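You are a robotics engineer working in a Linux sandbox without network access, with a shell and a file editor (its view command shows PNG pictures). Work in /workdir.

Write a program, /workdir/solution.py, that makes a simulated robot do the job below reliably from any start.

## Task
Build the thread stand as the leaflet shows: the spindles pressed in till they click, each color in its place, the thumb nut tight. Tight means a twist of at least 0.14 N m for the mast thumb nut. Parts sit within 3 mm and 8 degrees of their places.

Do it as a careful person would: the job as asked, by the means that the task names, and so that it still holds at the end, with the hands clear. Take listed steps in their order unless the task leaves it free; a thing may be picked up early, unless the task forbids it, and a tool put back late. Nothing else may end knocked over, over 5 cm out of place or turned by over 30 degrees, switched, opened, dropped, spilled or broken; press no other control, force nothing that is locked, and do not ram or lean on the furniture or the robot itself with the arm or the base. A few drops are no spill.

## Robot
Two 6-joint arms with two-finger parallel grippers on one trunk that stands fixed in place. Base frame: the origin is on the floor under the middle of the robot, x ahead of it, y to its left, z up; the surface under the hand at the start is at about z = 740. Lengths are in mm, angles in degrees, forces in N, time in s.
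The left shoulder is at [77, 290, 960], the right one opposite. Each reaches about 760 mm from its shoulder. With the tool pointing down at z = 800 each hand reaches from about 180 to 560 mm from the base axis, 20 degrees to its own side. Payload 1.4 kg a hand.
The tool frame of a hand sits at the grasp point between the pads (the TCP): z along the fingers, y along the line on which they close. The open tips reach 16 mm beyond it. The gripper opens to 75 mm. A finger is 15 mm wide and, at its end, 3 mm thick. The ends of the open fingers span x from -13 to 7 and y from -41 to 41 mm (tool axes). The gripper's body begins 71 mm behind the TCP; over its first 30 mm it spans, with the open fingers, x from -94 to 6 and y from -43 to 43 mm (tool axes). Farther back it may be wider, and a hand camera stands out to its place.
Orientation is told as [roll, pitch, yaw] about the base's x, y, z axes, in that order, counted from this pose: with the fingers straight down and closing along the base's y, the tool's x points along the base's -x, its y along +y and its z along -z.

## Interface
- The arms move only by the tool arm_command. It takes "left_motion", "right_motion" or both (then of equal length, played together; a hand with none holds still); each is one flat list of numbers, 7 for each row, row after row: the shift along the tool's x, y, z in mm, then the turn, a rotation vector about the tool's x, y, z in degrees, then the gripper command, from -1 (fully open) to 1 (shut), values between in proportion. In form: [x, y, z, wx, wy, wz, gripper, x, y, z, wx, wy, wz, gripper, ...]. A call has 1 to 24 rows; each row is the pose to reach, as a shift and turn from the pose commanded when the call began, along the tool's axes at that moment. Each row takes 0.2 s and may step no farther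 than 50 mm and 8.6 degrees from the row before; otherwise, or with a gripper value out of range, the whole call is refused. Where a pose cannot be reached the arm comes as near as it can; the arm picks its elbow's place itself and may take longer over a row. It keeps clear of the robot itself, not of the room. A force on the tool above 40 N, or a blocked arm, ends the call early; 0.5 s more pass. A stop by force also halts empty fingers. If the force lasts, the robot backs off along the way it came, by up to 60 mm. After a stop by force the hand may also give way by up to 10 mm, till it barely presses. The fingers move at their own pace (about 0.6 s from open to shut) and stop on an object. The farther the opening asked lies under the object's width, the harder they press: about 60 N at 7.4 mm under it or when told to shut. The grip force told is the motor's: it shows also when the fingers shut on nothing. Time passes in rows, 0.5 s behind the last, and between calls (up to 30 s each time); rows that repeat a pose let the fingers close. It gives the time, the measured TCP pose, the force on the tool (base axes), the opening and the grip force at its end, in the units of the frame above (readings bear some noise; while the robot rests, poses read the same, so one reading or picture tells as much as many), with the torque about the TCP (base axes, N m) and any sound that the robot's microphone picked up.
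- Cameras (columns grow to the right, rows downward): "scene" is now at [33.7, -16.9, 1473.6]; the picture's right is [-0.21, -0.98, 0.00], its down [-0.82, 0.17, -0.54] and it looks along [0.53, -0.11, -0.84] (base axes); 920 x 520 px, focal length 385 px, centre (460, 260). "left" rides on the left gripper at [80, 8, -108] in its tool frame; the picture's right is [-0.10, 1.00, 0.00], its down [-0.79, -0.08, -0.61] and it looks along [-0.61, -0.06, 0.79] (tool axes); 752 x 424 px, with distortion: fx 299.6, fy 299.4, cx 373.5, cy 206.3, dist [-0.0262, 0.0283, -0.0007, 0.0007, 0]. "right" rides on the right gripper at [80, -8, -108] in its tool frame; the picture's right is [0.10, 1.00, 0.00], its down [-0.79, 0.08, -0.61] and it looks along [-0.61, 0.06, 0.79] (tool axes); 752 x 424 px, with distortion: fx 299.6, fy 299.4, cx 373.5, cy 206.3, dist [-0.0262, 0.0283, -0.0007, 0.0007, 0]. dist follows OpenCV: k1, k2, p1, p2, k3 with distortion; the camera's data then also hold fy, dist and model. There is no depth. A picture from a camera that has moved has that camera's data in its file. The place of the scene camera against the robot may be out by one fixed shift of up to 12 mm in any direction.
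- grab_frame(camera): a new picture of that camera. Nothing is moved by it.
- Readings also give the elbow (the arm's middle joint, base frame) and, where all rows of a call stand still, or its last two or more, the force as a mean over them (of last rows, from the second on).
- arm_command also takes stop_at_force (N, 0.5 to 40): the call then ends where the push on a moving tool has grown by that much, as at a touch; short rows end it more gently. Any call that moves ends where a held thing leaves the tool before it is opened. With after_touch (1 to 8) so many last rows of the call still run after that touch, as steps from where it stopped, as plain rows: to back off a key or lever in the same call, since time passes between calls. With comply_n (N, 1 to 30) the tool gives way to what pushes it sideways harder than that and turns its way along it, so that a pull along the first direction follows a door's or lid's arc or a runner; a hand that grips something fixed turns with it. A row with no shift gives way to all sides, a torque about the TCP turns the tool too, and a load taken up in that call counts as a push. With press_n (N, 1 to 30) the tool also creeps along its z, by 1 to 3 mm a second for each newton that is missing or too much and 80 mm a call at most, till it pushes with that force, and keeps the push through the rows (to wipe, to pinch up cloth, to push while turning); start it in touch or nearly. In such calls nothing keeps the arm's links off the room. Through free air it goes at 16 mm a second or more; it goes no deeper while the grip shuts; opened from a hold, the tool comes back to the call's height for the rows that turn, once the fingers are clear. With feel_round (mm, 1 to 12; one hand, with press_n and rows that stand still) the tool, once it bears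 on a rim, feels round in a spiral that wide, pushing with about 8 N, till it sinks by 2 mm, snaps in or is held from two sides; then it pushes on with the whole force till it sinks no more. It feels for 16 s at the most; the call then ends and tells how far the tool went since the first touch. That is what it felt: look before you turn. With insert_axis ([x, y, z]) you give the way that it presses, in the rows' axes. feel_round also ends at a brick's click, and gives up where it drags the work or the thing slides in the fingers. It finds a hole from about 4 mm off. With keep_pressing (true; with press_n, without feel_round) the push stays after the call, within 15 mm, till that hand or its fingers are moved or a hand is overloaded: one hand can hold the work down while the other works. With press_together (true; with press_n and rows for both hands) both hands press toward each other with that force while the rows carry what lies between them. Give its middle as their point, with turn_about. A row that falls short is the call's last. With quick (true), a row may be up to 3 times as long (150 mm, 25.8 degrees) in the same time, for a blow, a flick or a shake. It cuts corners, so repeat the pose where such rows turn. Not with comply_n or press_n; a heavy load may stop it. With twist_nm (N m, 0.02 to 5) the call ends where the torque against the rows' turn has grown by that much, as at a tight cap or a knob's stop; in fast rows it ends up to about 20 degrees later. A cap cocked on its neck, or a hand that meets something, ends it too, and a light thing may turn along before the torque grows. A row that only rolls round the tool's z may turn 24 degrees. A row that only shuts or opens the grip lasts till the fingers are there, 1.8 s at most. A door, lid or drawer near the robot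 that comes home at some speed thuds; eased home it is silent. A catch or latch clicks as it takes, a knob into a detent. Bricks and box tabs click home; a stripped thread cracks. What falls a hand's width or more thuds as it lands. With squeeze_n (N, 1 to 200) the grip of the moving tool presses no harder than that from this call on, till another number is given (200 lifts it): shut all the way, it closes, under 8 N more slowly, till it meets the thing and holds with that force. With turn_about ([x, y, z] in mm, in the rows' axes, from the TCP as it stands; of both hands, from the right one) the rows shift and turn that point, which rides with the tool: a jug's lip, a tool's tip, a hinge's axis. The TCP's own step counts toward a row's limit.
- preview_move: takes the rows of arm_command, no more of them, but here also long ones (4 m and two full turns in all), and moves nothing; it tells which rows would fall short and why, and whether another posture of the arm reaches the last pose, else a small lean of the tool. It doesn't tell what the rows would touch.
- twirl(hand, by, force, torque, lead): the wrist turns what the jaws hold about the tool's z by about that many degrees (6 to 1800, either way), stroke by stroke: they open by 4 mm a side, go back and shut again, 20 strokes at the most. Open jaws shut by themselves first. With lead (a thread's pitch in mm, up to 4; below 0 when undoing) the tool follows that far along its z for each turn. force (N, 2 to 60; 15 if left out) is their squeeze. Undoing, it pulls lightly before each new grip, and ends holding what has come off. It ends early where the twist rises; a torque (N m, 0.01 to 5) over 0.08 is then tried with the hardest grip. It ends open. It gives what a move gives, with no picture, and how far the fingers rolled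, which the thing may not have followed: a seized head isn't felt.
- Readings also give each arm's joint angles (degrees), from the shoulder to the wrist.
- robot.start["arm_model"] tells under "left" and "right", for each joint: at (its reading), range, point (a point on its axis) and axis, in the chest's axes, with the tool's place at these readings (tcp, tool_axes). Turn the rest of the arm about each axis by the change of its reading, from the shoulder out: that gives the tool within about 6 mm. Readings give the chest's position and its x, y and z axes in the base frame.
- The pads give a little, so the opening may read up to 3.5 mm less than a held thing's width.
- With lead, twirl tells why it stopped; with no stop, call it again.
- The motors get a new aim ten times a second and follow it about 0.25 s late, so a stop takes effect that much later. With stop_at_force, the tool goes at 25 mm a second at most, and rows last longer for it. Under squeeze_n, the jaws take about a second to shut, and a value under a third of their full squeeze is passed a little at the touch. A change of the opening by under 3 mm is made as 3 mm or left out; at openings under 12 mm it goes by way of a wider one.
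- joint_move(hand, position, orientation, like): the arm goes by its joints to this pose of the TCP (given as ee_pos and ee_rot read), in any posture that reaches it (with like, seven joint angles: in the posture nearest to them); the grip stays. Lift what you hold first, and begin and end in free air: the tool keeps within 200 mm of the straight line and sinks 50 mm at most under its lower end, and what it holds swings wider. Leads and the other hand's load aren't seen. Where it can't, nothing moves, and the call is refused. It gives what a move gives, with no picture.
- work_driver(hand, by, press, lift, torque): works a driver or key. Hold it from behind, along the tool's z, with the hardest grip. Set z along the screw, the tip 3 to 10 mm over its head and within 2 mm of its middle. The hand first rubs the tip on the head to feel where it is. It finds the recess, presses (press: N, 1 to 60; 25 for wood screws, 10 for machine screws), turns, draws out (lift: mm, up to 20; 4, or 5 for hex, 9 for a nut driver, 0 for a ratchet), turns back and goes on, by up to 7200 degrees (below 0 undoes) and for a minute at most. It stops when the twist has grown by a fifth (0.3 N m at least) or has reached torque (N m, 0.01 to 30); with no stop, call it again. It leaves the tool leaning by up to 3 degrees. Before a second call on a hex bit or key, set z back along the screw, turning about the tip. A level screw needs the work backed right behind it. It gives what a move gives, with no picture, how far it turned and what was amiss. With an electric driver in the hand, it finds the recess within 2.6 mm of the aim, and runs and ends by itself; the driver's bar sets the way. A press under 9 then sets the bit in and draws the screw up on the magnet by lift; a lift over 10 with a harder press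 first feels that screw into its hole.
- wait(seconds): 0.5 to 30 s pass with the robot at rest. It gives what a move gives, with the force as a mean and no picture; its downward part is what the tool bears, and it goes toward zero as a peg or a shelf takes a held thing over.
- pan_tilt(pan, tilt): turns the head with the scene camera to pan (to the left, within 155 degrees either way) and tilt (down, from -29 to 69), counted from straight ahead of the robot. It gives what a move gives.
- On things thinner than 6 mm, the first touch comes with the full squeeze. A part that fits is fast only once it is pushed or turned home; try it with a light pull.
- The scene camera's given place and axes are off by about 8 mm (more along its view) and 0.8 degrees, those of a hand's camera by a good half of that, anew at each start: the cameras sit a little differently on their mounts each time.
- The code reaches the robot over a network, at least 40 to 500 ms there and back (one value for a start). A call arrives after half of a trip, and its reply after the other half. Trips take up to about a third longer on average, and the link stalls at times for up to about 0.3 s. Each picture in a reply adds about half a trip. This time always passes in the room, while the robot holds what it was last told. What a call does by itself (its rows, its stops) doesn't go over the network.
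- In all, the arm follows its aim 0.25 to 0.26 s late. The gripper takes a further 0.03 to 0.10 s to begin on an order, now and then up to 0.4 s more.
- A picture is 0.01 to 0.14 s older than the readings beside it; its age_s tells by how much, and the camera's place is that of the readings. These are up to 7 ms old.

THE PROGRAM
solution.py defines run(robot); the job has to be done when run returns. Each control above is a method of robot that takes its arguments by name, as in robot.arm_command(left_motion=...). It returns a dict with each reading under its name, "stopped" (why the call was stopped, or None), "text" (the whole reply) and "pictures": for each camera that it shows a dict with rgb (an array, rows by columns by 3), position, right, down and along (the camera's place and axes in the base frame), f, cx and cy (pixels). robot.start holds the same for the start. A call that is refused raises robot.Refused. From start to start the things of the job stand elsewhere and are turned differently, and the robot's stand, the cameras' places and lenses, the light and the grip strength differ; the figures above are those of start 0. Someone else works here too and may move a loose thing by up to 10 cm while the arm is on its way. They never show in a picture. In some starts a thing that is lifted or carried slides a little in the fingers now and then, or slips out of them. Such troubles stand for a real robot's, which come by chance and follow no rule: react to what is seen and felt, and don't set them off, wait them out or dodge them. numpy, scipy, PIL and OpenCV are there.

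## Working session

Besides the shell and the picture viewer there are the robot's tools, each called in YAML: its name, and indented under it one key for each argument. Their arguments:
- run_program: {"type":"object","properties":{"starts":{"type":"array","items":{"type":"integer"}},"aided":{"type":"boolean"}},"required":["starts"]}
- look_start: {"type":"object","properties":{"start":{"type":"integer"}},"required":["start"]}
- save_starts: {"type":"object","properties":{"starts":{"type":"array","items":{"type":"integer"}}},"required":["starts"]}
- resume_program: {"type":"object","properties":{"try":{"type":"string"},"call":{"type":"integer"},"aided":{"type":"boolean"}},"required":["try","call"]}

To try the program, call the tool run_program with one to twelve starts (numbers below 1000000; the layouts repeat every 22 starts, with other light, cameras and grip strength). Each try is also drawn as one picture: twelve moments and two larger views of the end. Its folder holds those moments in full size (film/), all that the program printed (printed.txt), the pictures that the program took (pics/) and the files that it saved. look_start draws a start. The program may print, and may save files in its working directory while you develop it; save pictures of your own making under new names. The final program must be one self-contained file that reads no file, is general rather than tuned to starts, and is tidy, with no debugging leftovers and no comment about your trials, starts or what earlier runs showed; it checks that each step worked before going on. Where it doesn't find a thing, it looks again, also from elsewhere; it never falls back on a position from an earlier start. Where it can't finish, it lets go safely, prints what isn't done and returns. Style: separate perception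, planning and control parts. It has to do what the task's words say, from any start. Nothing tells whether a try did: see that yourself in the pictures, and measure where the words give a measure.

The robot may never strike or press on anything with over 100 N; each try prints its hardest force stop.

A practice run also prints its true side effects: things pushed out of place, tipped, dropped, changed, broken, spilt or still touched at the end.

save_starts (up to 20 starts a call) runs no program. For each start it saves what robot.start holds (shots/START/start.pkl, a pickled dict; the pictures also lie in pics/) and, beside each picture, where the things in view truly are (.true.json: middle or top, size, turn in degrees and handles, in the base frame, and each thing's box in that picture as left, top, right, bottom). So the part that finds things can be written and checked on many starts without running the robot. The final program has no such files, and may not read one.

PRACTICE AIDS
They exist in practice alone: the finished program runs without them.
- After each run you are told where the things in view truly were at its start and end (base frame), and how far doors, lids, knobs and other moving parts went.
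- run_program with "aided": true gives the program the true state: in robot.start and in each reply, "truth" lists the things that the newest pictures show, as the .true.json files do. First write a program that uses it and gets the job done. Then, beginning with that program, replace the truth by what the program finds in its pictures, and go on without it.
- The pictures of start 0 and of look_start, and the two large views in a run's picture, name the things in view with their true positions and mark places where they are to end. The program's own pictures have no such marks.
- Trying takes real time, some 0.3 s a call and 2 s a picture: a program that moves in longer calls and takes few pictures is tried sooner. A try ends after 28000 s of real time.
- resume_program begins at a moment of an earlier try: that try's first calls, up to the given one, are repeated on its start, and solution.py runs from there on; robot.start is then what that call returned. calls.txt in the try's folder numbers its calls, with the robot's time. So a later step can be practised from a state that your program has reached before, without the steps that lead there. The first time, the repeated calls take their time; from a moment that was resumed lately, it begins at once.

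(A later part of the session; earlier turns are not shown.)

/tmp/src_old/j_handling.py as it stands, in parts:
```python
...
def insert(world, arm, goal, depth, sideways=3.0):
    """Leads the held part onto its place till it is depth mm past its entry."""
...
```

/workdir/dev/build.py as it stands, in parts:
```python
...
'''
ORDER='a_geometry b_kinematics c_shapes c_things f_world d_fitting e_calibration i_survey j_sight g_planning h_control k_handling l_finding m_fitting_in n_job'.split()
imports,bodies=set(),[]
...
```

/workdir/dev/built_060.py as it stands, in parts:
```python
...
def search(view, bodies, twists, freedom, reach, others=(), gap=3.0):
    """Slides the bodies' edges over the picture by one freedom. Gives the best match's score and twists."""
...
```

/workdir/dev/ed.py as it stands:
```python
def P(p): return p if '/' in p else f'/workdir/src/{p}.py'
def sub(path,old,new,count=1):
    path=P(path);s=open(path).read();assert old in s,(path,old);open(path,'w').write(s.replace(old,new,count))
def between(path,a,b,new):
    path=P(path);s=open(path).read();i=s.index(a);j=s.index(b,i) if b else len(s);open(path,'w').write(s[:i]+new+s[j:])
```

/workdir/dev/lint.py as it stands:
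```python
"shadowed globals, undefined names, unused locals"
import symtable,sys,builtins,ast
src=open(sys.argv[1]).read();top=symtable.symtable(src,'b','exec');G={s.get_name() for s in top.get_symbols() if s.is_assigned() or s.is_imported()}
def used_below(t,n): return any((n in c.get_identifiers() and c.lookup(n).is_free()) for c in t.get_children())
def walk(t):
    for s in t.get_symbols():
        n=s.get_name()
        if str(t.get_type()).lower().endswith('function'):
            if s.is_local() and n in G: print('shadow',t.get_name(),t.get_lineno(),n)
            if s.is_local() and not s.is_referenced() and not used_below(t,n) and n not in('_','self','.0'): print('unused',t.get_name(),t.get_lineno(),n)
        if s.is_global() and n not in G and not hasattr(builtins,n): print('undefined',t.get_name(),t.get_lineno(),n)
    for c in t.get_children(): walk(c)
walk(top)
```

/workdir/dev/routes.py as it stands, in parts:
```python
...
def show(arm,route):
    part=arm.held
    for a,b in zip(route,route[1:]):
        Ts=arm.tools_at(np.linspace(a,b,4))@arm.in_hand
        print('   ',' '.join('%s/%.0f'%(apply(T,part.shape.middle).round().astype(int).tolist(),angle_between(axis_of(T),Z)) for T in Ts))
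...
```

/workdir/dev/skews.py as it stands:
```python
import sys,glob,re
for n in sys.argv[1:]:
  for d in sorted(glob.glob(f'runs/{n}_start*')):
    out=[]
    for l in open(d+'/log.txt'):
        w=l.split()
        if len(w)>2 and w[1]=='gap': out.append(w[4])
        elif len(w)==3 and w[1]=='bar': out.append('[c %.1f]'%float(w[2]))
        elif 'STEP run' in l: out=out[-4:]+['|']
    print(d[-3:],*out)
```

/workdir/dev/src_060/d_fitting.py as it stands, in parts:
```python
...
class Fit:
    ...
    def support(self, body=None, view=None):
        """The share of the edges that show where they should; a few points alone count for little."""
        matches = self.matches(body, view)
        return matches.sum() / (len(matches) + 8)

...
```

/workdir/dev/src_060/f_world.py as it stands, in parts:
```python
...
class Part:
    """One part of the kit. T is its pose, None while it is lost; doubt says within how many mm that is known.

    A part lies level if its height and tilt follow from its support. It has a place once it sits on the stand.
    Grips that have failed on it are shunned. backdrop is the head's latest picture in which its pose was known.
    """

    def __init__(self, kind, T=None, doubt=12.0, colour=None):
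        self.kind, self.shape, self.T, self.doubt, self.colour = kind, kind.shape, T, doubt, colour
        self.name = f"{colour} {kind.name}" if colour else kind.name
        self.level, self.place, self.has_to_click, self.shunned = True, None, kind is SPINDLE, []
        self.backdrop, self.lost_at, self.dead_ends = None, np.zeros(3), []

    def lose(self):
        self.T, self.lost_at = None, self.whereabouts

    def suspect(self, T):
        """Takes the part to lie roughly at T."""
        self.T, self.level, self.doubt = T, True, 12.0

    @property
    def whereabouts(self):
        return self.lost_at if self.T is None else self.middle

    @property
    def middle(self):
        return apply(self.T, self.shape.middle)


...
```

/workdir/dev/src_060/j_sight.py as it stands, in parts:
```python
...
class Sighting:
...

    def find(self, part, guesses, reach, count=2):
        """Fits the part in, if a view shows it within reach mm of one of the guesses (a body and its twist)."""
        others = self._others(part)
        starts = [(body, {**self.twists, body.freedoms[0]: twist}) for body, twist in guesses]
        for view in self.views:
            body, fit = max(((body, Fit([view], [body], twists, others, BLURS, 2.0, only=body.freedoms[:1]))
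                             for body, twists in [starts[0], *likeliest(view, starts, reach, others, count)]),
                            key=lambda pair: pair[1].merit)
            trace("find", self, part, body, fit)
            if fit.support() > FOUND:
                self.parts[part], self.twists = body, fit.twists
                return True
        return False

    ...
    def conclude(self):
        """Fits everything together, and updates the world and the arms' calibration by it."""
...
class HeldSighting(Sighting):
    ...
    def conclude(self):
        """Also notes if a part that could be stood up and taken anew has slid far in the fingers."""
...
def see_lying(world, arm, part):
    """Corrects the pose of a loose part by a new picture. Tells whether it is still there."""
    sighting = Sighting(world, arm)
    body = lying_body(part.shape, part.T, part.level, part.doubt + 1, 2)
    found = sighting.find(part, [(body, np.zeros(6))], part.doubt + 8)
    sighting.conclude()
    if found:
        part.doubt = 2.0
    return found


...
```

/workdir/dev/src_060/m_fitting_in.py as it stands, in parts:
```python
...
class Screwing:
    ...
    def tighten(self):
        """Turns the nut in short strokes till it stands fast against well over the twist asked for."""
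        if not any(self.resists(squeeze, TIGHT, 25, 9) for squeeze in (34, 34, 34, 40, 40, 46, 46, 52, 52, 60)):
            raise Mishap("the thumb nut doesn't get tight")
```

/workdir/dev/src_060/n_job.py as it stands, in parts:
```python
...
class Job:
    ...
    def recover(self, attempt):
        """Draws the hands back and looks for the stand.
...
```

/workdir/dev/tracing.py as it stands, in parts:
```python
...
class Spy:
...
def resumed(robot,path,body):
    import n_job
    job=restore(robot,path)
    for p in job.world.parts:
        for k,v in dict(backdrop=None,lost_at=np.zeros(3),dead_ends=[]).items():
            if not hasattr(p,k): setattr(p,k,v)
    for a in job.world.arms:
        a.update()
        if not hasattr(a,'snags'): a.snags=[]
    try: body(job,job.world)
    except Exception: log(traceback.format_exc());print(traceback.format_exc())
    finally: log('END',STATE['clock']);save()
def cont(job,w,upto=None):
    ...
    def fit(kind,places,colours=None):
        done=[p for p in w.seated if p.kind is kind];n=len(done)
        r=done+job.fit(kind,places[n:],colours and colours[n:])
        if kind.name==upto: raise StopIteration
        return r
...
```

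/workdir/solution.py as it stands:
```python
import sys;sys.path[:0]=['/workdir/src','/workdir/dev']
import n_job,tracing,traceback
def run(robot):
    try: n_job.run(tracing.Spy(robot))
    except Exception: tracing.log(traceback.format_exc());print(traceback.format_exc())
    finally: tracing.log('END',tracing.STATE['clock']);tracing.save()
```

run_program:
  starts: [144,145,146,147,148,149,150,151,152,153,154,155]

```text
start 144: the program ran to its end; ended at 1748 s after 709 calls; force stops 0; side effects: none; picture: runs/060_start144/film.png
truly, at the start (base frame, mm): cone holder middle [566.0, 285.0, 765.0], turned -12.0 degrees; red thread cone middle [377.0, 120.0, 769.0], turned -10.0 degrees; cone holder middle [531.0, 463.0, 754.0], turned 47.0 degrees; yellow thread cone middle [611.0, -264.0, 780.0], turned 107.0 degrees; cone holder middle [391.0, 372.0, 754.0], turned -38.0 degrees; blue thread cone middle [538.0, -266.0, 780.0], turned -72.0 degrees; square mast middle [638.0, 265.0, 765.0], turned 46.0 degrees; guide bar middle [627.0, -120.0, 763.0], turned -90.0 degrees; wound bobbin middle [628.0, 105.0, 757.0], turned -90.0 degrees; spindle middle [473.0, 332.0, 797.0], turned -90.0 degrees; spindle middle [473.0, 290.0, 797.0], turned -90.0 degrees; spindle middle [473.0, 248.0, 797.0], turned -90.0 degrees; mast thumb nut middle [430.0, -180.0, 758.0], turned -59.0 degrees; jar sealer middle [365.0, 880.0, 970.0], turned 0.0 degrees; yellow t-shirt middle [660.0, -406.0, 768.0], its own corners (two of the hem, then the upper outer ends) [[597.0, -388.0, 742.0], [626.0, -475.0, 742.0], [656.0, -502.0, 741.0], [616.0, -324.0, 741.0]], the middle of its top edge [760.0, -427.0, 742.0], 20% lying open
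truly, at the end (base frame, mm): cone holder middle [476.0, 6.0, 788.0], turned -52.0 degrees; red thread cone middle [479.0, 157.0, 807.0], turned 0.0 degrees; cone holder middle [478.0, 156.0, 788.0], turned 22.0 degrees; yellow thread cone middle [478.0, 81.0, 807.0], turned 137.0 degrees; cone holder middle [477.0, 81.0, 788.0], turned -74.0 degrees; blue thread cone middle [477.0, 5.0, 807.0], turned -33.0 degrees; square mast middle [541.0, 80.0, 866.0], turned -3.0 degrees; guide bar middle [511.0, 81.0, 955.0], turned -91.0 degrees; wound bobbin middle [541.0, 0.0, 779.0], turned -93.0 degrees; spindle middle [478.0, 156.0, 799.0], turned -110.0 degrees; spindle middle [477.0, 81.0, 799.0], turned -121.0 degrees; spindle middle [477.0, 6.0, 799.0], turned -121.0 degrees; mast thumb nut middle [541.0, 80.0, 966.0], turned -140.0 degrees
The thread stand is built.

start 145: the program ran to its end; ended at 1841 s after 821 calls; force stops 0; side effects: none; picture: runs/060_start145/film.png
truly, at the start (base frame, mm): cone holder middle [488.0, 368.0, 754.0], turned -175.0 degrees; red thread cone middle [340.0, -406.0, 759.0], turned -57.0 degrees; cone holder middle [610.0, 314.0, 765.0], turned -179.0 degrees; yellow thread cone middle [586.0, -351.0, 780.0], turned 28.0 degrees; cone holder middle [696.0, 94.0, 754.0], turned -76.0 degrees; blue thread cone middle [327.0, -194.0, 759.0], turned 91.0 degrees; square mast middle [588.0, 165.0, 765.0], turned 48.0 degrees; guide bar middle [577.0, -220.0, 763.0], turned -90.0 degrees; wound bobbin middle [324.0, 89.0, 746.0], turned 42.0 degrees; spindle middle [423.0, 232.0, 797.0], turned -90.0 degrees; spindle middle [423.0, 190.0, 797.0], turned -90.0 degrees; spindle middle [423.0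, 148.0, 797.0], turned -90.0 degrees; mast thumb nut middle [340.0, 10.0, 747.0], turned 62.0 degrees; thread stand base middle [454.0, -20.0, 771.0], turned -90.0 degrees; thread stand parts board middle [508.0, -20.0, 753.0], turned -90.0 degrees; jar sealer middle [315.0, 780.0, 970.0], turned 0.0 degrees
truly, at the end (base frame, mm): cone holder middle [428.0, 55.0, 788.0], turned 135.0 degrees; red thread cone middle [427.0, 54.0, 807.0], turned 146.0 degrees; cone holder middle [427.0, -19.0, 788.0], turned 151.0 degrees; yellow thread cone middle [426.0, -19.0, 807.0], turned 68.0 degrees; cone holder middle [427.0, -94.0, 788.0], turned -97.0 degrees; blue thread cone middle [426.0, -94.0, 807.0], turned -32.0 degrees; square mast middle [492.0, -19.0, 866.0], turned -92.0 degrees; guide bar middle [461.0, -18.0, 955.0], turned -92.0 degrees; wound bobbin middle [492.0, -100.0, 779.0], turned 43.0 degrees; spindle middle [428.0, 55.0, 799.0], turned -121.0 degrees; spindle middle [428.0, -20.0, 799.0], turned -110.0 degrees; spindle middle [428.0, -95.0, 799.0], turned -107.0 degrees; mast thumb nut middle [492.0, -19.0, 966.0], turned -79.0 degrees; canning lid middle [530.0, 680.0, 951.0], turned -10.0 degrees; new plum jam jar middle [530.0, 680.0, 896.0], turned -10.0 degrees
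truly, parts that move: jar sealer head slides from 0 (shut) to 36 (open) mm: 0.2 at the start, 0.2 to 0.2 on the way, 0.2 at the end; jar sealer pump slides from 0 (shut) to 40 (open) mm: -0 at the start, -0 to -0 on the way, -0 at the end
The thread stand is built.

start 146: the program ran to its end; ended at 1818 s after 821 calls; force stops 0; side effects: none; picture: runs/060_start146/film.png
truly, at the start (base frame, mm): cone holder middle [519.0, 179.0, 765.0], turned 6.0 degrees; red thread cone middle [531.0, -505.0, 774.0], turned 171.0 degrees; cone holder middle [698.0, 59.0, 762.0], turned 148.0 degrees; yellow thread cone middle [481.0, -272.0, 780.0], turned -172.0 degrees; cone holder middle [563.0, 103.0, 765.0], turned 12.0 degrees; blue thread cone middle [398.0, -271.0, 769.0], turned -174.0 degrees; square mast middle [638.0, 64.0, 765.0], turned 45.0 degrees; guide bar middle [627.0, -320.0, 763.0], turned -90.0 degrees; wound bobbin middle [375.0, -192.0, 746.0], turned -2.0 degrees; spindle middle [473.0, 132.0, 797.0], turned -90.0 degrees; spindle middle [473.0, 90.0, 797.0], turned -90.0 degrees; spindle middle [473.0, 48.0, 797.0], turned -90.0 degrees; mast thumb nut middle [414.0, -404.0, 754.0], turned 93.0 degrees; jar sealer middle [365.0, 680.0, 970.0], turned 0.0 degrees; jar sealer pump middle [435.0, 700.0, 996.0], slid to -0.0 (shut 0.0, open 40.0); canning lid middle [580.0, 580.0, 951.0], turned -10.0 degrees
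truly, at the end (base frame, mm): cone holder middle [479.0, -120.0, 788.0], turned -1.0 degrees; red thread cone middle [479.0, -44.0, 807.0], turned -105.0 degrees; cone holder middle [478.0, -45.0, 788.0], turned 123.0 degrees; yellow thread cone middle [479.0, -118.0, 807.0], turned -162.0 degrees; cone holder middle [478.0, -195.0, 788.0], turned -21.0 degrees; blue thread cone middle [479.0, -195.0, 807.0], turned -163.0 degrees; square mast middle [542.0, -120.0, 866.0], turned -92.0 degrees; guide bar middle [512.0, -121.0, 955.0], turned -88.0 degrees; wound bobbin middle [542.0, -200.0, 779.0], turned -13.0 degrees; spindle middle [479.0, -45.0, 799.0], turned -120.0 degrees; spindle middle [478.0, -120.0, 799.0], turned -100.0 degrees; spindle middle [478.0, -195.0, 799.0], turned -121.0 degrees; mast thumb nut middle [542.0, -120.0, 966.0], turned -14.0 degrees; jar sealer middle [365.0, 680.0, 970.0], turned 0.0 degrees; jar sealer pump middle [435.0, 700.0, 996.0], slid to -0.0 (shut 0.0, open 40.0); canning lid middle [580.0, 580.0, 951.0], turned -10.0 degrees
truly, parts that move: jar sealer pump slides from 0 (shut) to 40 (open) mm: -0 at the start, -0 to -0 on the way, -0 at the end; jar sealer head slides from 0 (shut) to 36 (open) mm: 0.2 at the start, 0.2 to 0.2 on the way, 0.2 at the end
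The thread stand is built.

start 147: the program ran to its end; ended at 1904 s after 740 calls; force stops 0; side effects: none; picture: runs/060_start147/film.png
truly, at the start (base frame, mm): cone holder middle [682.0, 164.0, 765.0], turned -101.0 degrees; red thread cone middle [375.0, -219.0, 769.0], turned -3.0 degrees; cone holder middle [434.0, 201.0, 765.0], turned -65.0 degrees; yellow thread cone middle [537.0, -307.0, 780.0], turned -20.0 degrees; cone holder middle [558.0, 277.0, 754.0], turned -163.0 degrees; blue thread cone middle [381.0, -317.0, 769.0], turned -16.0 degrees; square mast middle [638.0, 64.0, 765.0], turned 45.0 degrees; guide bar middle [627.0, -320.0, 763.0], turned -90.0 degrees; wound bobbin middle [370.0, -69.0, 746.0], turned -37.0 degrees; spindle middle [473.0, 132.0, 797.0], turned -90.0 degrees; spindle middle [473.0, 90.0, 797.0], turned -90.0 degrees; spindle middle [473.0, 48.0, 797.0], turned -90.0 degrees; mast thumb nut middle [465.0, -319.0, 758.0], turned -148.0 degrees; jar sealer head middle [320.0, 671.0, 1027.0], slid to 0.2 (shut 0.0, open 36.0); jar sealer middle [365.0, 680.0, 970.0], turned 0.0 degrees; thread stand base middle [504.0, -120.0, 771.0], turned -90.0 degrees
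truly, at the end (base frame, mm): cone holder middle [477.0, -195.0, 788.0], turned -133.0 degrees; red thread cone middle [478.0, -45.0, 807.0], turned 17.0 degrees; cone holder middle [478.0, -119.0, 788.0], turned -135.0 degrees; yellow thread cone middle [477.0, -120.0, 807.0], turned 9.0 degrees; cone holder middle [478.0, -45.0, 788.0], turned 146.0 degrees; blue thread cone middle [476.0, -196.0, 807.0], turned 4.0 degrees; square mast middle [542.0, -120.0, 866.0], turned -93.0 degrees; guide bar middle [511.0, -120.0, 955.0], turned -90.0 degrees; wound bobbin middle [541.0, -200.0, 779.0], turned -77.0 degrees; spindle middle [478.0, -45.0, 799.0], turned -121.0 degrees; spindle middle [478.0, -120.0, 799.0], turned -99.0 degrees; spindle middle [477.0, -195.0, 799.0], turned -123.0 degrees; mast thumb nut middle [542.0, -120.0, 966.0], turned 131.0 degrees; jar sealer middle [365.0, 680.0, 970.0], turned 0.0 degrees; canning lid middle [580.0, 580.0, 951.0], turned -10.0 degrees; new plum jam jar middle [580.0, 580.0, 896.0], turned -10.0 degrees
truly, parts that move: jar sealer head slides from 0 (shut) to 36 (open) mm: 0.2 at the start, 0.2 to 0.2 on the way, 0.2 at the end; jar sealer pump slides from 0 (shut) to 40 (open) mm: -0 at the start, -0 to -0 on the way, -0 at the end
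The thread stand is built.

start 148: the program ran to its end; ended at 1681 s after 750 calls; force stops 0; side effects: none; picture: runs/060_start148/film.png
truly, at the start (base frame, mm): cone holder middle [403.0, 292.0, 754.0], turned 104.0 degrees; red thread cone middle [377.0, -223.0, 769.0], turned -41.0 degrees; cone holder middle [391.0, 130.0, 754.0], turned 125.0 degrees; yellow thread cone middle [516.0, -427.0, 759.0], turned 24.0 degrees; cone holder middle [744.0, -73.0, 754.0], turned 110.0 degrees; blue thread cone middle [459.0, -182.0, 780.0], turned -130.0 degrees; square mast middle [638.0, 164.0, 765.0], turned 43.0 degrees; guide bar middle [627.0, -220.0, 763.0], turned -90.0 degrees; wound bobbin middle [537.0, -242.0, 757.0], turned 57.0 degrees; spindle middle [473.0, 232.0, 797.0], turned -90.0 degrees; spindle middle [473.0, 190.0, 797.0], turned -90.0 degrees; spindle middle [473.0, 148.0, 797.0], turned -90.0 degrees; mast thumb nut middle [430.0, -287.0, 758.0], turned -88.0 degrees; jar sealer middle [365.0, 780.0, 970.0], turned 0.0 degrees; canning lid middle [580.0, 680.0, 951.0], turned -10.0 degrees; new plum jam jar middle [580.0, 680.0, 896.0], turned -10.0 degrees
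truly, at the end (base frame, mm): red thread cone middle [479.0, 54.0, 807.0], turned -12.0 degrees; cone holder middle [478.0, -20.0, 788.0], turned 125.0 degrees; yellow thread cone middle [478.0, -19.0, 807.0], turned 34.0 degrees; cone holder middle [478.0, -94.0, 788.0], turned 88.0 degrees; blue thread cone middle [478.0, -93.0, 807.0], turned -113.0 degrees; square mast middle [542.0, -20.0, 866.0], turned -1.0 degrees; guide bar middle [512.0, -20.0, 955.0], turned -90.0 degrees; wound bobbin middle [541.0, -100.0, 779.0], turned 66.0 degrees; spindle middle [479.0, 56.0, 799.0], turned -111.0 degrees; spindle middle [478.0, -19.0, 799.0], turned -109.0 degrees; spindle middle [477.0, -94.0, 799.0], turned -120.0 degrees; mast thumb nut middle [542.0, -20.0, 966.0], turned 175.0 degrees; jar sealer middle [365.0, 780.0, 970.0], turned 0.0 degrees; canning lid middle [580.0, 680.0, 951.0], turned -10.0 degrees
truly, parts that move: jar sealer pump slides from 0 (shut) to 40 (open) mm: -0 at the start, -0 to -0 on the way, -0 at the end; jar sealer head slides from 0 (shut) to 36 (open) mm: 0.2 at the start, 0.2 to 0.2 on the way, 0.2 at the end
The thread stand is built.

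start 149: the program ran to its end; ended at 1671 s after 727 calls; force stops 0; side effects: none; picture: runs/060_start149/film.png
truly, at the start (base frame, mm): cone holder middle [533.0, 242.0, 765.0], turned -118.0 degrees; red thread cone middle [378.0, 123.0, 769.0], turned -127.0 degrees; cone holder middle [710.0, 224.0, 754.0], turned 53.0 degrees; yellow thread cone middle [547.0, -259.0, 780.0], turned 79.0 degrees; cone holder middle [417.0, 233.0, 762.0], turned 55.0 degrees; blue thread cone middle [466.0, -191.0, 780.0], turned 82.0 degrees; square mast middle [638.0, 264.0, 765.0], turned 44.0 degrees; guide bar middle [627.0, -120.0, 763.0], turned -90.0 degrees; wound bobbin middle [628.0, 105.0, 757.0], turned -90.0 degrees; spindle middle [473.0, 332.0, 797.0], turned -90.0 degrees; spindle middle [473.0, 290.0, 797.0], turned -90.0 degrees; spindle middle [473.0, 248.0, 797.0], turned -90.0 degrees; mast thumb nut middle [401.0, -34.0, 747.0], turned -148.0 degrees; thread stand base middle [505.0, 80.0, 771.0], turned -90.0 degrees; thread stand parts board middle [558.0, 80.0, 753.0], turned -90.0 degrees
truly, at the end (base frame, mm): cone holder middle [478.0, 156.0, 788.0], turned -118.0 degrees; red thread cone middle [478.0, 157.0, 807.0], turned -118.0 degrees; cone holder middle [477.0, 6.0, 788.0], turned 33.0 degrees; yellow thread cone middle [477.0, 80.0, 807.0], turned 108.0 degrees; cone holder middle [478.0, 80.0, 788.0], turned 77.0 degrees; blue thread cone middle [477.0, 7.0, 807.0], turned 101.0 degrees; square mast middle [542.0, 80.0, 866.0], turned -3.0 degrees; guide bar middle [511.0, 81.0, 955.0], turned -92.0 degrees; wound bobbin middle [542.0, 0.0, 779.0], turned -91.0 degrees; spindle middle [478.0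, 155.0, 799.0], turned -111.0 degrees; spindle middle [478.0, 80.0, 799.0], turned -120.0 degrees; spindle middle [478.0, 5.0, 799.0], turned -121.0 degrees; mast thumb nut middle [542.0, 80.0, 966.0], turned 108.0 degrees
truly, parts that move: jar sealer head slides from 0 (shut) to 36 (open) mm: 0.2 at the start, 0.2 to 0.2 on the way, 0.2 at the end
The thread stand is built.

start 150: the program ran to its end; ended at 1821 s after 784 calls; force stops 0; side effects: none; picture: runs/060_start150/film.png
truly, at the start (base frame, mm): cone holder middle [544.0, 239.0, 765.0], turned 37.0 degrees; red thread cone middle [491.0, -285.0, 780.0], turned -21.0 degrees; cone holder middle [735.0, -178.0, 754.0], turned -49.0 degrees; yellow thread cone middle [514.0, -471.0, 780.0], turned -25.0 degrees; cone holder middle [589.0, 126.0, 765.0], turned 115.0 degrees; blue thread cone middle [393.0, -225.0, 769.0], turned -156.0 degrees; square mast middle [638.0, 64.0, 765.0], turned 44.0 degrees; guide bar middle [627.0, -320.0, 763.0], turned -90.0 degrees; wound bobbin middle [628.0, -95.0, 757.0], turned -90.0 degrees; spindle middle [473.0, 132.0, 797.0], turned -90.0 degrees; spindle middle [473.0, 90.0, 797.0], turned -90.0 degrees; spindle middle [473.0, 48.0, 797.0], turned -90.0 degrees; mast thumb nut middle [407.0, -103.0, 747.0], turned -24.0 degrees; jar sealer head middle [320.0, 671.0, 1027.0], slid to 0.2 (shut 0.0, open 36.0); jar sealer middle [365.0, 680.0, 970.0], turned 0.0 degrees; jar sealer pump middle [435.0, 700.0, 996.0], slid to -0.0 (shut 0.0, open 40.0)
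truly, at the end (base frame, mm): cone holder middle [478.0, -45.0, 788.0], turned -3.0 degrees; red thread cone middle [479.0, -46.0, 807.0], turned 18.0 degrees; cone holder middle [476.0, -195.0, 788.0], turned -80.0 degrees; yellow thread cone middle [478.0, -120.0, 807.0], turned 14.0 degrees; cone holder middle [477.0, -120.0, 788.0], turned 68.0 degrees; blue thread cone middle [476.0, -194.0, 807.0], turned -147.0 degrees; square mast middle [541.0, -120.0, 866.0], turned -3.0 degrees; guide bar middle [511.0, -119.0, 955.0], turned -92.0 degrees; wound bobbin middle [541.0, -200.0, 779.0], turned -98.0 degrees; spindle middle [478.0, -45.0, 799.0], turned -121.0 degrees; spindle middle [477.0, -120.0, 799.0], turned -99.0 degrees; spindle middle [476.0, -195.0, 799.0], turned -122.0 degrees; mast thumb nut middle [541.0, -120.0, 966.0], turned -137.0 degrees; jar sealer head middle [320.0, 671.0, 1027.0], slid to 0.2 (shut 0.0, open 36.0); jar sealer middle [365.0, 680.0, 970.0], turned 0.0 degrees; jar sealer pump middle [435.0, 700.0, 996.0], slid to -0.0 (shut 0.0, open 40.0)
truly, parts that move: jar sealer head slides from 0 (shut) to 36 (open) mm: 0.2 at the start, 0.2 to 0.2 on the way, 0.2 at the end; jar sealer pump slides from 0 (shut) to 40 (open) mm: -0 at the start, -0 to -0 on the way, -0 at the end
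The thread stand is built.

start 151: the program ran to its end; ended at 2028 s after 888 calls; force stops 0; side effects: none; picture: runs/060_start151/film.png
truly, at the start (base frame, mm): cone holder middle [510.0, 255.0, 761.0], turned -133.0 degrees; red thread cone middle [485.0, -267.0, 780.0], turned -8.0 degrees; cone holder middle [612.0, 251.0, 762.0], turned 136.0 degrees; yellow thread cone middle [452.0, -449.0, 780.0], turned 88.0 degrees; cone holder middle [727.0, 114.0, 754.0], turned -94.0 degrees; blue thread cone middle [394.0, -231.0, 769.0], turned 143.0 degrees; square mast middle [638.0, 64.0, 765.0], turned 43.0 degrees; guide bar middle [627.0, -320.0, 763.0], turned -90.0 degrees; wound bobbin middle [628.0, -95.0, 757.0], turned -90.0 degrees; spindle middle [473.0, 132.0, 797.0], turned -90.0 degrees; spindle middle [473.0, 90.0, 797.0], turned -90.0 degrees; spindle middle [473.0, 48.0, 797.0], turned -90.0 degrees; mast thumb nut middle [514.0, -343.0, 758.0], turned 133.0 degrees; jar sealer middle [365.0, 680.0, 970.0], turned 0.0 degrees; jar sealer pump middle [435.0, 700.0, 996.0], slid to -0.0 (shut 0.0, open 40.0); new plum jam jar middle [580.0, 580.0, 896.0], turned -10.0 degrees
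truly, at the end (base frame, mm): cone holder middle [480.0, -120.0, 788.0], turned -169.0 degrees; red thread cone middle [481.0, -46.0, 807.0], turned 22.0 degrees; cone holder middle [479.0, -195.0, 788.0], turned 78.0 degrees; yellow thread cone middle [481.0, -120.0, 807.0], turned 129.0 degrees; cone holder middle [480.0, -45.0, 788.0], turned -123.0 degrees; blue thread cone middle [481.0, -195.0, 807.0], turned 154.0 degrees; square mast middle [543.0, -120.0, 866.0], turned -93.0 degrees; guide bar middle [512.0, -121.0, 955.0], turned -88.0 degrees; wound bobbin middle [543.0, -200.0, 779.0], turned -100.0 degrees; spindle middle [479.0, -120.0, 799.0], turned -98.0 degrees; spindle middle [479.0, -195.0, 799.0], turned -121.0 degrees; mast thumb nut middle [543.0, -120.0, 966.0], turned 56.0 degrees; jar sealer middle [365.0, 680.0, 970.0], turned 0.0 degrees; jar sealer pump middle [435.0, 700.0, 996.0], slid to -0.0 (shut 0.0, open 40.0); canning lid middle [580.0, 580.0, 951.0], turned -10.0 degrees; new plum jam jar middle [580.0, 580.0, 896.0], turned -10.0 degrees
truly, parts that move: jar sealer pump slides from 0 (shut) to 40 (open) mm: -0 at the start, -0 to -0 on the way, -0 at the end; jar sealer head slides from 0 (shut) to 36 (open) mm: 0.2 at the start, 0.2 to 0.2 on the way, 0.2 at the end
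Trouble: the mast slipped out of the left hand.
Trouble: the cone holder slipped out of the left hand.
The thread stand is built.

start 152: the program ran to its end; ended at 2425 s after 1076 calls; force stops 0; side effects: none; picture: runs/060_start152/film.png
truly, at the start (base frame, mm): cone holder middle [683.0, 125.0, 754.0], turned -2.0 degrees; red thread cone middle [382.0, -398.0, 780.0], turned 149.0 degrees; cone holder middle [586.0, 283.0, 765.0], turned 175.0 degrees; yellow thread cone middle [349.0, -203.0, 769.0], turned 85.0 degrees; cone holder middle [420.0, 267.0, 765.0], turned -51.0 degrees; blue thread cone middle [402.0, -287.0, 780.0], turned 139.0 degrees; square mast middle [588.0, 115.0, 765.0], turned 43.0 degrees; guide bar middle [577.0, -270.0, 763.0], turned -90.0 degrees; wound bobbin middle [369.0, -57.0, 751.0], turned -161.0 degrees; spindle middle [423.0, 182.0, 797.0], turned -90.0 degrees; spindle middle [423.0, 140.0, 797.0], turned -90.0 degrees; spindle middle [423.0, 98.0, 797.0], turned -90.0 degrees; mast thumb nut middle [578.0, -115.0, 758.0], turned -90.0 degrees; thread stand base middle [454.0, -70.0, 771.0], turned -90.0 degrees; jar sealer middle [315.0, 730.0, 970.0], turned 0.0 degrees; thread stand parts board middle [508.0, -70.0, 753.0], turned -90.0 degrees
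truly, at the end (base frame, mm): cone holder middle [425.0, -146.0, 788.0], turned -21.0 degrees; red thread cone middle [423.0, 5.0, 807.0], turned -141.0 degrees; cone holder middle [423.0, 4.0, 788.0], turned 129.0 degrees; yellow thread cone middle [423.0, -71.0, 807.0], turned 87.0 degrees; cone holder middle [424.0, -71.0, 788.0], turned -115.0 degrees; blue thread cone middle [426.0, -145.0, 807.0], turned 170.0 degrees; square mast middle [489.0, -71.0, 866.0], turned 91.0 degrees; guide bar middle [458.0, -71.0, 955.0], turned -89.0 degrees; wound bobbin middle [489.0, -150.0, 779.0], turned -169.0 degrees; spindle middle [424.0, 3.0, 799.0], turned -128.0 degrees; spindle middle [425.0, -72.0, 799.0], turned -15.0 degrees; spindle middle [425.0, -147.0, 799.0], turned -118.0 degrees; mast thumb nut middle [489.0, -71.0, 966.0], turned -175.0 degrees; jar sealer middle [315.0, 730.0, 970.0], turned 0.0 degrees; canning lid middle [530.0, 630.0, 951.0], turned -10.0 degrees; new plum jam jar middle [530.0, 630.0, 896.0], turned -10.0 degrees
truly, parts that move: jar sealer head slides from 0 (shut) to 36 (open) mm: 0.2 at the start, 0.2 to 0.2 on the way, 0.2 at the end; jar sealer pump slides from 0 (shut) to 40 (open) mm: -0 at the start, -0 to -0 on the way, -0 at the end
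Trouble: the mast slipped out of the left hand.
Trouble: the spindle slipped out of the left hand.
Trouble: the spindle isn't where it was.
Trouble: the spindle isn't where it was.
Trouble: the spindle isn't where it was.
Trouble: the spindle hasn't clicked yet.
The thread stand is built.

start 153: the program ran to its end; ended at 1983 s after 804 calls; force stops 0; side effects: none; picture: runs/060_start153/film.png
truly, at the start (base frame, mm): cone holder middle [705.0, 193.0, 760.0], turned 0.0 degrees; red thread cone middle [371.0, -291.0, 759.0], turned 69.0 degrees; cone holder middle [561.0, 269.0, 765.0], turned -134.0 degrees; yellow thread cone middle [380.0, -228.0, 759.0], turned 74.0 degrees; cone holder middle [748.0, -134.0, 754.0], turned 38.0 degrees; blue thread cone middle [464.0, -476.0, 769.0], turned 166.0 degrees; square mast middle [638.0, 115.0, 765.0], turned 46.0 degrees; guide bar middle [627.0, -270.0, 763.0], turned -90.0 degrees; wound bobbin middle [362.0, -196.0, 746.0], turned -42.0 degrees; spindle middle [473.0, 182.0, 797.0], turned -90.0 degrees; spindle middle [473.0, 140.0, 797.0], turned -90.0 degrees; spindle middle [473.0, 98.0, 797.0], turned -90.0 degrees; mast thumb nut middle [383.0, 19.0, 747.0], turned -62.0 degrees; jar sealer head middle [320.0, 721.0, 1027.0], slid to 0.2 (shut 0.0, open 36.0); jar sealer middle [365.0, 730.0, 970.0], turned 0.0 degrees; thread stand base middle [504.0, -70.0, 771.0], turned -90.0 degrees
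truly, at the end (base frame, mm): cone holder middle [478.0, -70.0, 788.0], turned -15.0 degrees; red thread cone middle [477.0, 6.0, 807.0], turned -6.0 degrees; cone holder middle [478.0, 6.0, 788.0], turned -163.0 degrees; yellow thread cone middle [477.0, -70.0, 807.0], turned -14.0 degrees; cone holder middle [477.0, -144.0, 788.0], turned 62.0 degrees; blue thread cone middle [478.0, -145.0, 807.0], turned -153.0 degrees; square mast middle [542.0, -70.0, 866.0], turned -3.0 degrees; guide bar middle [511.0, -69.0, 955.0], turned -92.0 degrees; wound bobbin middle [541.0, -150.0, 779.0], turned -132.0 degrees; spindle middle [478.0, 6.0, 799.0], turned -121.0 degrees; spindle middle [478.0, -69.0, 799.0], turned -100.0 degrees; spindle middle [477.0, -144.0, 799.0], turned -121.0 degrees; mast thumb nut middle [541.0, -70.0, 966.0], turned 151.0 degrees; jar sealer middle [365.0, 730.0, 970.0], turned 0.0 degrees; canning lid middle [580.0, 630.0, 951.0], turned -10.0 degrees; new plum jam jar middle [580.0, 630.0, 896.0], turned -10.0 degrees
truly, parts that move: jar sealer head slides from 0 (shut) to 36 (open) mm: 0.2 at the start, 0.2 to 0.2 on the way, 0.2 at the end; jar sealer pump slides from 0 (shut) to 40 (open) mm: -0 at the start, -0 to -0 on the way, -0 at the end
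The thread stand is built.

start 154: the program ran to its end; ended at 1780 s after 802 calls; force stops 0; side effects: none; picture: runs/060_start154/film.png
truly, at the start (base frame, mm): cone holder middle [429.0, 156.0, 765.0], turned 86.0 degrees; red thread cone middle [458.0, -424.0, 780.0], turned -68.0 degrees; cone holder middle [594.0, 181.0, 765.0], turned 82.0 degrees; yellow thread cone middle [384.0, -219.0, 769.0], turned 152.0 degrees; cone holder middle [729.0, 49.0, 754.0], turned -88.0 degrees; blue thread cone middle [490.0, -502.0, 769.0], turned -67.0 degrees; square mast middle [638.0, 64.0, 765.0], turned 44.0 degrees; guide bar middle [627.0, -320.0, 763.0], turned -90.0 degrees; wound bobbin middle [628.0, -95.0, 757.0], turned -90.0 degrees; spindle middle [473.0, 132.0, 797.0], turned -90.0 degrees; spindle middle [473.0, 90.0, 797.0], turned -90.0 degrees; spindle middle [473.0, 48.0, 797.0], turned -90.0 degrees; jar sealer head middle [320.0, 671.0, 1027.0], slid to 0.2 (shut 0.0, open 36.0); thread stand base middle [504.0, -120.0, 771.0], turned -90.0 degrees; jar sealer middle [365.0, 680.0, 970.0], turned 0.0 degrees; jar sealer pump middle [435.0, 700.0, 996.0], slid to -0.0 (shut 0.0, open 40.0)
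truly, at the end (base frame, mm): cone holder middle [478.0, -195.0, 788.0], turned 37.0 degrees; red thread cone middle [478.0, -44.0, 807.0], turned -8.0 degrees; cone holder middle [478.0, -120.0, 788.0], turned 61.0 degrees; yellow thread cone middle [478.0, -120.0, 807.0], turned 162.0 degrees; cone holder middle [478.0, -44.0, 788.0], turned -110.0 degrees; blue thread cone middle [479.0, -195.0, 807.0], turned -18.0 degrees; square mast middle [542.0, -120.0, 866.0], turned -90.0 degrees; guide bar middle [511.0, -119.0, 955.0], turned -92.0 degrees; wound bobbin middle [542.0, -200.0, 779.0], turned -99.0 degrees; spindle middle [478.0, -120.0, 799.0], turned -100.0 degrees; spindle middle [478.0, -195.0, 799.0], turned -131.0 degrees; mast thumb nut middle [542.0, -120.0, 966.0], turned 161.0 degrees; jar sealer middle [365.0, 680.0, 970.0], turned 0.0 degrees; jar sealer pump middle [435.0, 700.0, 996.0], slid to -0.0 (shut 0.0, open 40.0); canning lid middle [580.0, 580.0, 951.0], turned -10.0 degrees; new plum jam jar middle [580.0, 580.0, 896.0], turned -10.0 degrees
truly, parts that move: jar sealer head slides from 0 (shut) to 36 (open) mm: 0.2 at the start, 0.2 to 0.2 on the way, 0.2 at the end; jar sealer pump slides from 0 (shut) to 40 (open) mm: -0 at the start, -0 to -0 on the way, -0 at the end
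The thread stand is built.

start 155: the program ran to its end; ended at 2064 s after 895 calls; force stops 0; side effects: none; picture: runs/060_start155/film.png
truly, at the start (base frame, mm): cone holder middle [548.0, 371.0, 754.0], turned -76.0 degrees; red thread cone middle [450.0, -256.0, 769.0], turned -145.0 degrees; cone holder middle [573.0, 223.0, 765.0], turned 135.0 degrees; yellow thread cone middle [483.0, -364.0, 780.0], turned -15.0 degrees; cone holder middle [695.0, 317.0, 765.0], turned 121.0 degrees; blue thread cone middle [594.0, -220.0, 780.0], turned 43.0 degrees; square mast middle [688.0, 164.0, 765.0], turned 44.0 degrees; guide bar middle [677.0, -220.0, 763.0], turned -90.0 degrees; wound bobbin middle [468.0, -104.0, 751.0], turned -84.0 degrees; spindle middle [523.0, 232.0, 797.0], turned -90.0 degrees; spindle middle [523.0, 190.0, 797.0], turned -90.0 degrees; spindle middle [523.0, 148.0, 797.0], turned -90.0 degrees; mast thumb nut middle [424.0, 102.0, 747.0], turned 159.0 degrees; thread stand base middle [554.0, -20.0, 771.0], turned -90.0 degrees; thread stand parts board middle [608.0, -20.0, 753.0], turned -90.0 degrees
truly, at the end (base frame, mm): cone holder middle [528.0, 55.0, 788.0], turned 6.0 degrees; red thread cone middle [528.0, 56.0, 807.0], turned -106.0 degrees; cone holder middle [529.0, -95.0, 788.0], turned 104.0 degrees; yellow thread cone middle [529.0, -19.0, 807.0], turned 26.0 degrees; cone holder middle [529.0, -20.0, 788.0], turned 90.0 degrees; blue thread cone middle [530.0, -94.0, 807.0], turned 62.0 degrees; square mast middle [593.0, -20.0, 866.0], turned 0.0 degrees; guide bar middle [562.0, -21.0, 955.0], turned -88.0 degrees; wound bobbin middle [593.0, -100.0, 779.0], turned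 28.0 degrees; spindle middle [529.0, 55.0, 799.0], turned -110.0 degrees; spindle middle [529.0, -20.0, 799.0], turned -109.0 degrees; spindle middle [529.0, -95.0, 799.0], turned -106.0 degrees; mast thumb nut middle [593.0, -20.0, 966.0], turned 52.0 degrees; jar sealer middle [415.0, 780.0, 970.0], turned 0.0 degrees
truly, parts that move: jar sealer head slides from 0 (shut) to 36 (open) mm: 0.2 at the start, 0.2 to 0.2 on the way, 0.2 at the end
Trouble: the mast doesn't sit in its place.
Trouble: the cone holder slipped out of the left hand.
The thread stand is built.
```

```bash
cd /workdir && cp dev/built_060.py solution.py; for d in runs/060_start*; do echo -n "$(basename $d): "; awk '/STEP run down/{f=1} f&&/ stroke/' $d/log.txt | python3 -c "
import sys,re
for l in sys.stdin:
    m=re.search(r'stroke (\d+) (\w+) turned (\S+) dz (\S+) M \[(.*)\]',l); print(f'{m[1]}{m[2][0]}{m[3]}/{float(m[5].split()[2]):.2f}',end=' ')
print()"; done; python3 dev/skews.py 060; grep -B7 "isn't where" runs/060_start152/log.txt | grep -v " look \|lookout" | cut -c1-170
```

```text
060_start144: 20F-110/0.01 20F-110/0.03 20T-57/0.01 34F-24/0.21 34T-4/0.08 
060_start145: 20F-110/0.04 20F-110/0.10 20F-111/0.01 20T-55/0.00 34F-24/0.33 34T-17/0.07 34T-3/0.08 
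060_start146: 20F-110/0.02 20F-110/0.31 20T-4/0.01 34F-23/0.35 34T-2/0.11 
060_start147: 20T-52/-0.01 34F-23/0.27 34T-2/0.13 
060_start148: 20F-110/0.06 20F-110/0.09 20F-111/0.01 20F-110/0.25 20T-2/-0.03 34F-23/0.49 34T-21/0.21 34T-4/0.09 
060_start149: 20F-111/0.10 20F-111/0.02 20T-55/0.03 34F-23/0.40 34F-23/0.31 34T-2/0.07 
060_start150: 20F-111/0.02 20T-55/-0.01 34F-23/0.29 34T-3/0.11 
060_start151: 20F-111/0.06 20T-61/-0.03 34T-9/0.10 
060_start152: 20F-111/0.02 20F-110/0.05 20T-58/-0.03 34F-23/0.44 34F-23/0.47 34T-4/0.10 
060_start153: 20T-63/-0.01 34F-24/0.22 34T-2/0.10 
060_start154: 20F-111/0.07 20F-111/0.03 20F-111/0.02 20T-44/0.02 34T-22/-0.01 34T-3/0.06 
060_start155: 20F-110/0.05 20F-110/0.05 20F-111/0.00 20F-111/0.06 20T-19/0.02 34T-19/0.13 34F-23/0.27 34T-2/0.15 
144 0.8 0.9 0.5 0.7 | 1.0 1.5 1.9 0.9 0.8
145 [c 1.6] 1.7 1.7 1.6 | 0.3 -0.1 0.1 1.6 0.6 -0.6 -0.6
146 [c 1.3] 1.4 1.5 1.1 | 3.2 4.7 3.3 3.3 2.9
147 1.0 0.5 -0.1 0.6 | 0.8 0.8 0.4
148 -0.2 -0.1 -0.2 -0.1 | 0.5 -0.6 -0.5 -0.9 -0.5 1.4 -0.2 -1.9 [c 0.9]
149 [c 1.8] 2.2 1.9 1.6 | -0.1 0.3 0.2 1.4 0.3 0.2
150 [c 2.1] 1.8 1.9 2.0 | -0.9 4.0 0.2 -1.1
151 [c 1.4] 1.2 1.2 1.4 | 5.2 5.1 2.6
152 [c 0.4] 0.8 0.7 1.0 | -1.3 -1.6 -0.7 0.0 -0.1 -2.1 [c 0.7]
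153 0.3 0.6 0.3 0.1 | 1.7 0.0 -0.7
154 [c 1.0] 1.7 1.5 1.4 | -0.6 -0.9 -1.3 -2.3 -4.9 -4.5 [c -1.6]
155 [c 1.0] 0.9 1.4 1.1 | -0.9 -0.9 0.2 -0.4 0.2 -1.0 -0.4 -0.8
#328   recognise spindle [74, 75] sup [0.26 0.5 ] lvl True lead 0.16 ev 80 - [-92.  23.  -5.] 
#332   recognise spindle [74, 75, 76] sup [0.27 0.51 0.55] lvl True lead 0.61 ev 167 SURE [-92.  23.  -4.] 
#332  PLAN spindle [-92.  23.  -4.] left final=False cost 6.4 az106 tilt3 lean0 hold az0 tilt90 lean0 to [ 26. 474.  -3.]
#337   WEAK find spindle sup 0.32 n 193 
#338 MISHAP the spindle isn't where it was @ take < fetch < install
--
#343   base 0.7704443477777561 [ 0.22  0.71  0.    0.   -0.   -0.04]
#345   recognise spindle [78] sup [0.55] lvl True lead 0.38 ev 67 SURE [-92.  23.  -4.] 
#345  PLAN spindle [-92.  23.  -4.] left final=False cost 6.4 az106 tilt3 lean0 hold az0 tilt90 lean0 to [ 26. 474.  -3.]
#351   WEAK find spindle sup 0.32 n 187 
#352 MISHAP the spindle isn't where it was @ take < fetch < install
--
#357   base 0.7664613559784694 [ 0.19  0.71  0.    0.   -0.   -0.04]
#359   recognise spindle [80] sup [0.55] lvl True lead 0.37 ev 65 SURE [-92.  23.  -4.] 
#359  PLAN spindle [-92.  23.  -4.] left final=False cost 6.4 az106 tilt3 lean0 hold az0 tilt90 lean0 to [ 26. 474.  -3.]
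#365   WEAK find spindle sup 0.33 n 194 
#366 MISHAP the spindle isn't where it was @ take < fetch < install
```

```bash
cd /workdir && python3 - <<'E'
import sys; sys.path.insert(0,'dev')
from ed import *
sub('m_fitting_in','TIGHT, 25, 9)','TIGHT, 25, 5)')
sub('f_world','''    Grips that have failed on it are shunned. backdrop is the head's latest picture in which its pose was known.
''','''    Grips that have failed on it are shunned. backdrop is the head's latest picture in which its pose was known.
    misses counts how often a hand that came for it couldn't make it out.
''')
sub('f_world','self.backdrop, self.lost_at, self.dead_ends = None, np.zeros(3), []','self.backdrop, self.lost_at, self.dead_ends, self.misses = None, np.zeros(3), [], 0')
sub('j_sight','reach, count=2):','reach, count=2, least_support=FOUND):')
sub('j_sight','            if fit.support() > FOUND:','            if fit.support() > least_support:')
sub('j_sight','''    """Corrects the pose of a loose part by a new picture. Tells whether it is still there."""
''','''    """Corrects the pose of a loose part by a new picture. Tells whether it is still there.

    One that was missed before may lie on a ground much like itself, so less of it has to show.
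    """
''')
sub('j_sight','''part.doubt + 8)
    sighting.conclude()
    if found:
        part.doubt = 2.0
''','''part.doubt + 8, least_support=FOUND - 0.04 * min(part.misses, 2))
    sighting.conclude()
    if found:
        part.doubt = 2.0
    else:
        part.misses += 1
''')
E
sed -i 's/dead_ends=\[\])/dead_ends=[],misses=0)/' dev/tracing.py
python3 dev/build.py && python3 -c "import solution; print('imports')" && python3 dev/lint.py solution.py | grep undefined; grep -n "def see_lying" -A17 solution.py; cp solution.py dev/built_061.py; md5sum solution.py
```

```text
unused: []
3422 lines; longest 120
imports
1793:def see_lying(world, arm, part):
1794-    """Corrects the pose of a loose part by a new picture. Tells whether it is still there.
1795-
1796-    One that was missed before may lie on a ground much like itself, so less of it has to show.
1797-    """
1798-    sighting = Sighting(world, arm)
1799-    body = lying_body(part.shape, part.T, part.level, part.doubt + 1, 2)
1800-    found = sighting.find(part, [(body, np.zeros(6))], part.doubt + 8, least_support=FOUND - 0.04 * min(part.misses, 2))
1801-    sighting.conclude()
1802-    if found:
1803-        part.doubt = 2.0
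1804-    else:
1805-        part.misses += 1
1806-    return found
1807-
1808-
1809-def see_held(world, arm):
1810-    """Corrects how the part lies in the arm's hand."""
295af87cc31cdf614c2269935c5eca56  solution.py
```

```bash
cd /workdir && ls runs/060_start152/cp_338.pkl && cat > solution.py <<'E'
import sys;sys.path[:0]=['/workdir/src','/workdir/dev']
import tracing
def body(job,w):
    job.recover(1); tracing.cont(job,w,'spindle')
def run(robot): tracing.resumed(robot,'/workdir/runs/060_start152/cp_338.pkl',body)
E
```

```text
runs/060_start152/cp_338.pkl
```

resume_program:
  try: "060_start152"
  call: 338

```text
start 152: the program ran to its end; ended at 1105 s after 150 calls; force stops 0; side effects: none; picture: runs/061_start152/film.png
truly, at the start (base frame, mm): cone holder middle [683.0, 125.0, 754.0], turned -2.0 degrees; red thread cone middle [382.0, -398.0, 780.0], turned 149.0 degrees; cone holder middle [586.0, 283.0, 765.0], turned 175.0 degrees; yellow thread cone middle [349.0, -203.0, 769.0], turned 85.0 degrees; cone holder middle [420.0, 267.0, 765.0], turned -51.0 degrees; blue thread cone middle [402.0, -287.0, 780.0], turned 139.0 degrees; square mast middle [588.0, 115.0, 765.0], turned 43.0 degrees; guide bar middle [577.0, -270.0, 763.0], turned -90.0 degrees; wound bobbin middle [369.0, -57.0, 751.0], turned -161.0 degrees; spindle middle [423.0, 182.0, 797.0], turned -90.0 degrees; spindle middle [423.0, 140.0, 797.0], turned -90.0 degrees; spindle middle [423.0, 98.0, 797.0], turned -90.0 degrees; mast thumb nut middle [578.0, -115.0, 758.0], turned -90.0 degrees; thread stand base middle [454.0, -70.0, 771.0], turned -90.0 degrees; jar sealer middle [315.0, 730.0, 970.0], turned 0.0 degrees; thread stand parts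 board middle [508.0, -70.0, 753.0], turned -90.0 degrees
truly, at the end (base frame, mm): cone holder middle [683.0, 125.0, 754.0], turned -2.0 degrees; red thread cone middle [382.0, -398.0, 780.0], turned 149.0 degrees; cone holder middle [586.0, 283.0, 765.0], turned 175.0 degrees; yellow thread cone middle [349.0, -203.0, 769.0], turned 85.0 degrees; cone holder middle [420.0, 267.0, 765.0], turned -51.0 degrees; blue thread cone middle [402.0, -287.0, 780.0], turned 139.0 degrees; square mast middle [492.0, -70.0, 866.0], turned 90.0 degrees; guide bar middle [577.0, -270.0, 763.0], turned -90.0 degrees; wound bobbin middle [491.0, -150.0, 779.0], turned -170.0 degrees; spindle middle [428.0, 6.0, 799.0], turned -129.0 degrees; spindle middle [428.0, -144.0, 799.0], turned -106.0 degrees; spindle middle [428.0, -69.0, 799.0], turned -100.0 degrees; mast thumb nut middle [497.0, -385.0, 758.0], turned -120.0 degrees; jar sealer head middle [270.0, 721.0, 1027.0], slid to 0.2 (shut 0.0, open 36.0); jar sealer middle [315.0, 730.0, 970.0], turned 0.0 degrees; jar sealer pump middle [385.0, 750.0, 996.0], slid to -0.0 (shut 0.0, open 40.0)
truly, parts that move: jar sealer head slides from 0 (shut) to 36 (open) mm: 0.2 at the start, 0.2 to 0.2 on the way, 0.2 at the end; jar sealer pump slides from 0 (shut) to 40 (open) mm: -0 at the start, -0 to -0 on the way, -0 at the end
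Trouble: the spindle isn't where it was.
Trouble: the spindle hasn't clicked yet.
```

```bash
cd /workdir && cp dev/built_061.py solution.py && md5sum solution.py; grep "PLAN\|MISHAP\|STEP\|WEAK\|closed\|Error" runs/061_start152/log.txt | cut -c1-130 | head -20
```

```text
295af87cc31cdf614c2269935c5eca56  solution.py
#345  PLAN spindle [-31. 168.  47.] left final=True cost 1.0 az-30 tilt45 lean0 hold az0 tilt45 lean0 to [-26.   0.  18.]
#357   closed spindle w 6.8 g 51.3 off [ 0.2 -0.8  1.  -0.2 -0.2  0.1]
#380 STEP spindle clock 848.7 real 777 cpu 14
#385  PLAN spindle [-92.  23.  -4.] left final=False cost 8.2 az106 tilt3 lean0 hold az0 tilt90 lean0 to [-186.   52.   -3.]
#390   WEAK find spindle sup 0.31 n 190 
#391 MISHAP the spindle isn't where it was @ take < fetch < install
#398  PLAN spindle [-92.  23.  -4.] left final=False cost 8.1 az106 tilt3 lean0 hold az0 tilt90 lean0 to [-186.   52.   -3.]
#404   WEAK find spindle sup 0.33 n 189 
#410   closed spindle w 6.8 g 50.7 off [ 0.5 -0.4  0.  -0.  -0.1 -0.3]
#423  PLAN spindle [-158.   68.   -4.] left final=True cost 12.3 az-150 tilt23 lean-0 hold az0 tilt70 lean0 to [-27. -74.  18.]
#433   closed spindle w 6.8 g 50.8 off [-0.6  0.1 -0.5 -0.1  0.3  0.2]
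#445   WEAK find spindle sup 0.39 n 178 
#454 MISHAP the spindle hasn't clicked yet @ install
#465  PLAN spindle [-27. -74.  50.] right final=True cost 0.1 az30 tilt35 lean0 hold az0 tilt35 lean0 to [-27. -74.  18.]
#477   closed spindle w 7.2 g 51.2 off [-0.3  0.2  0.1 -0.1 -0.1  0.1]
#485 STEP spindle clock 1095.7 real 1059 cpu 65
```

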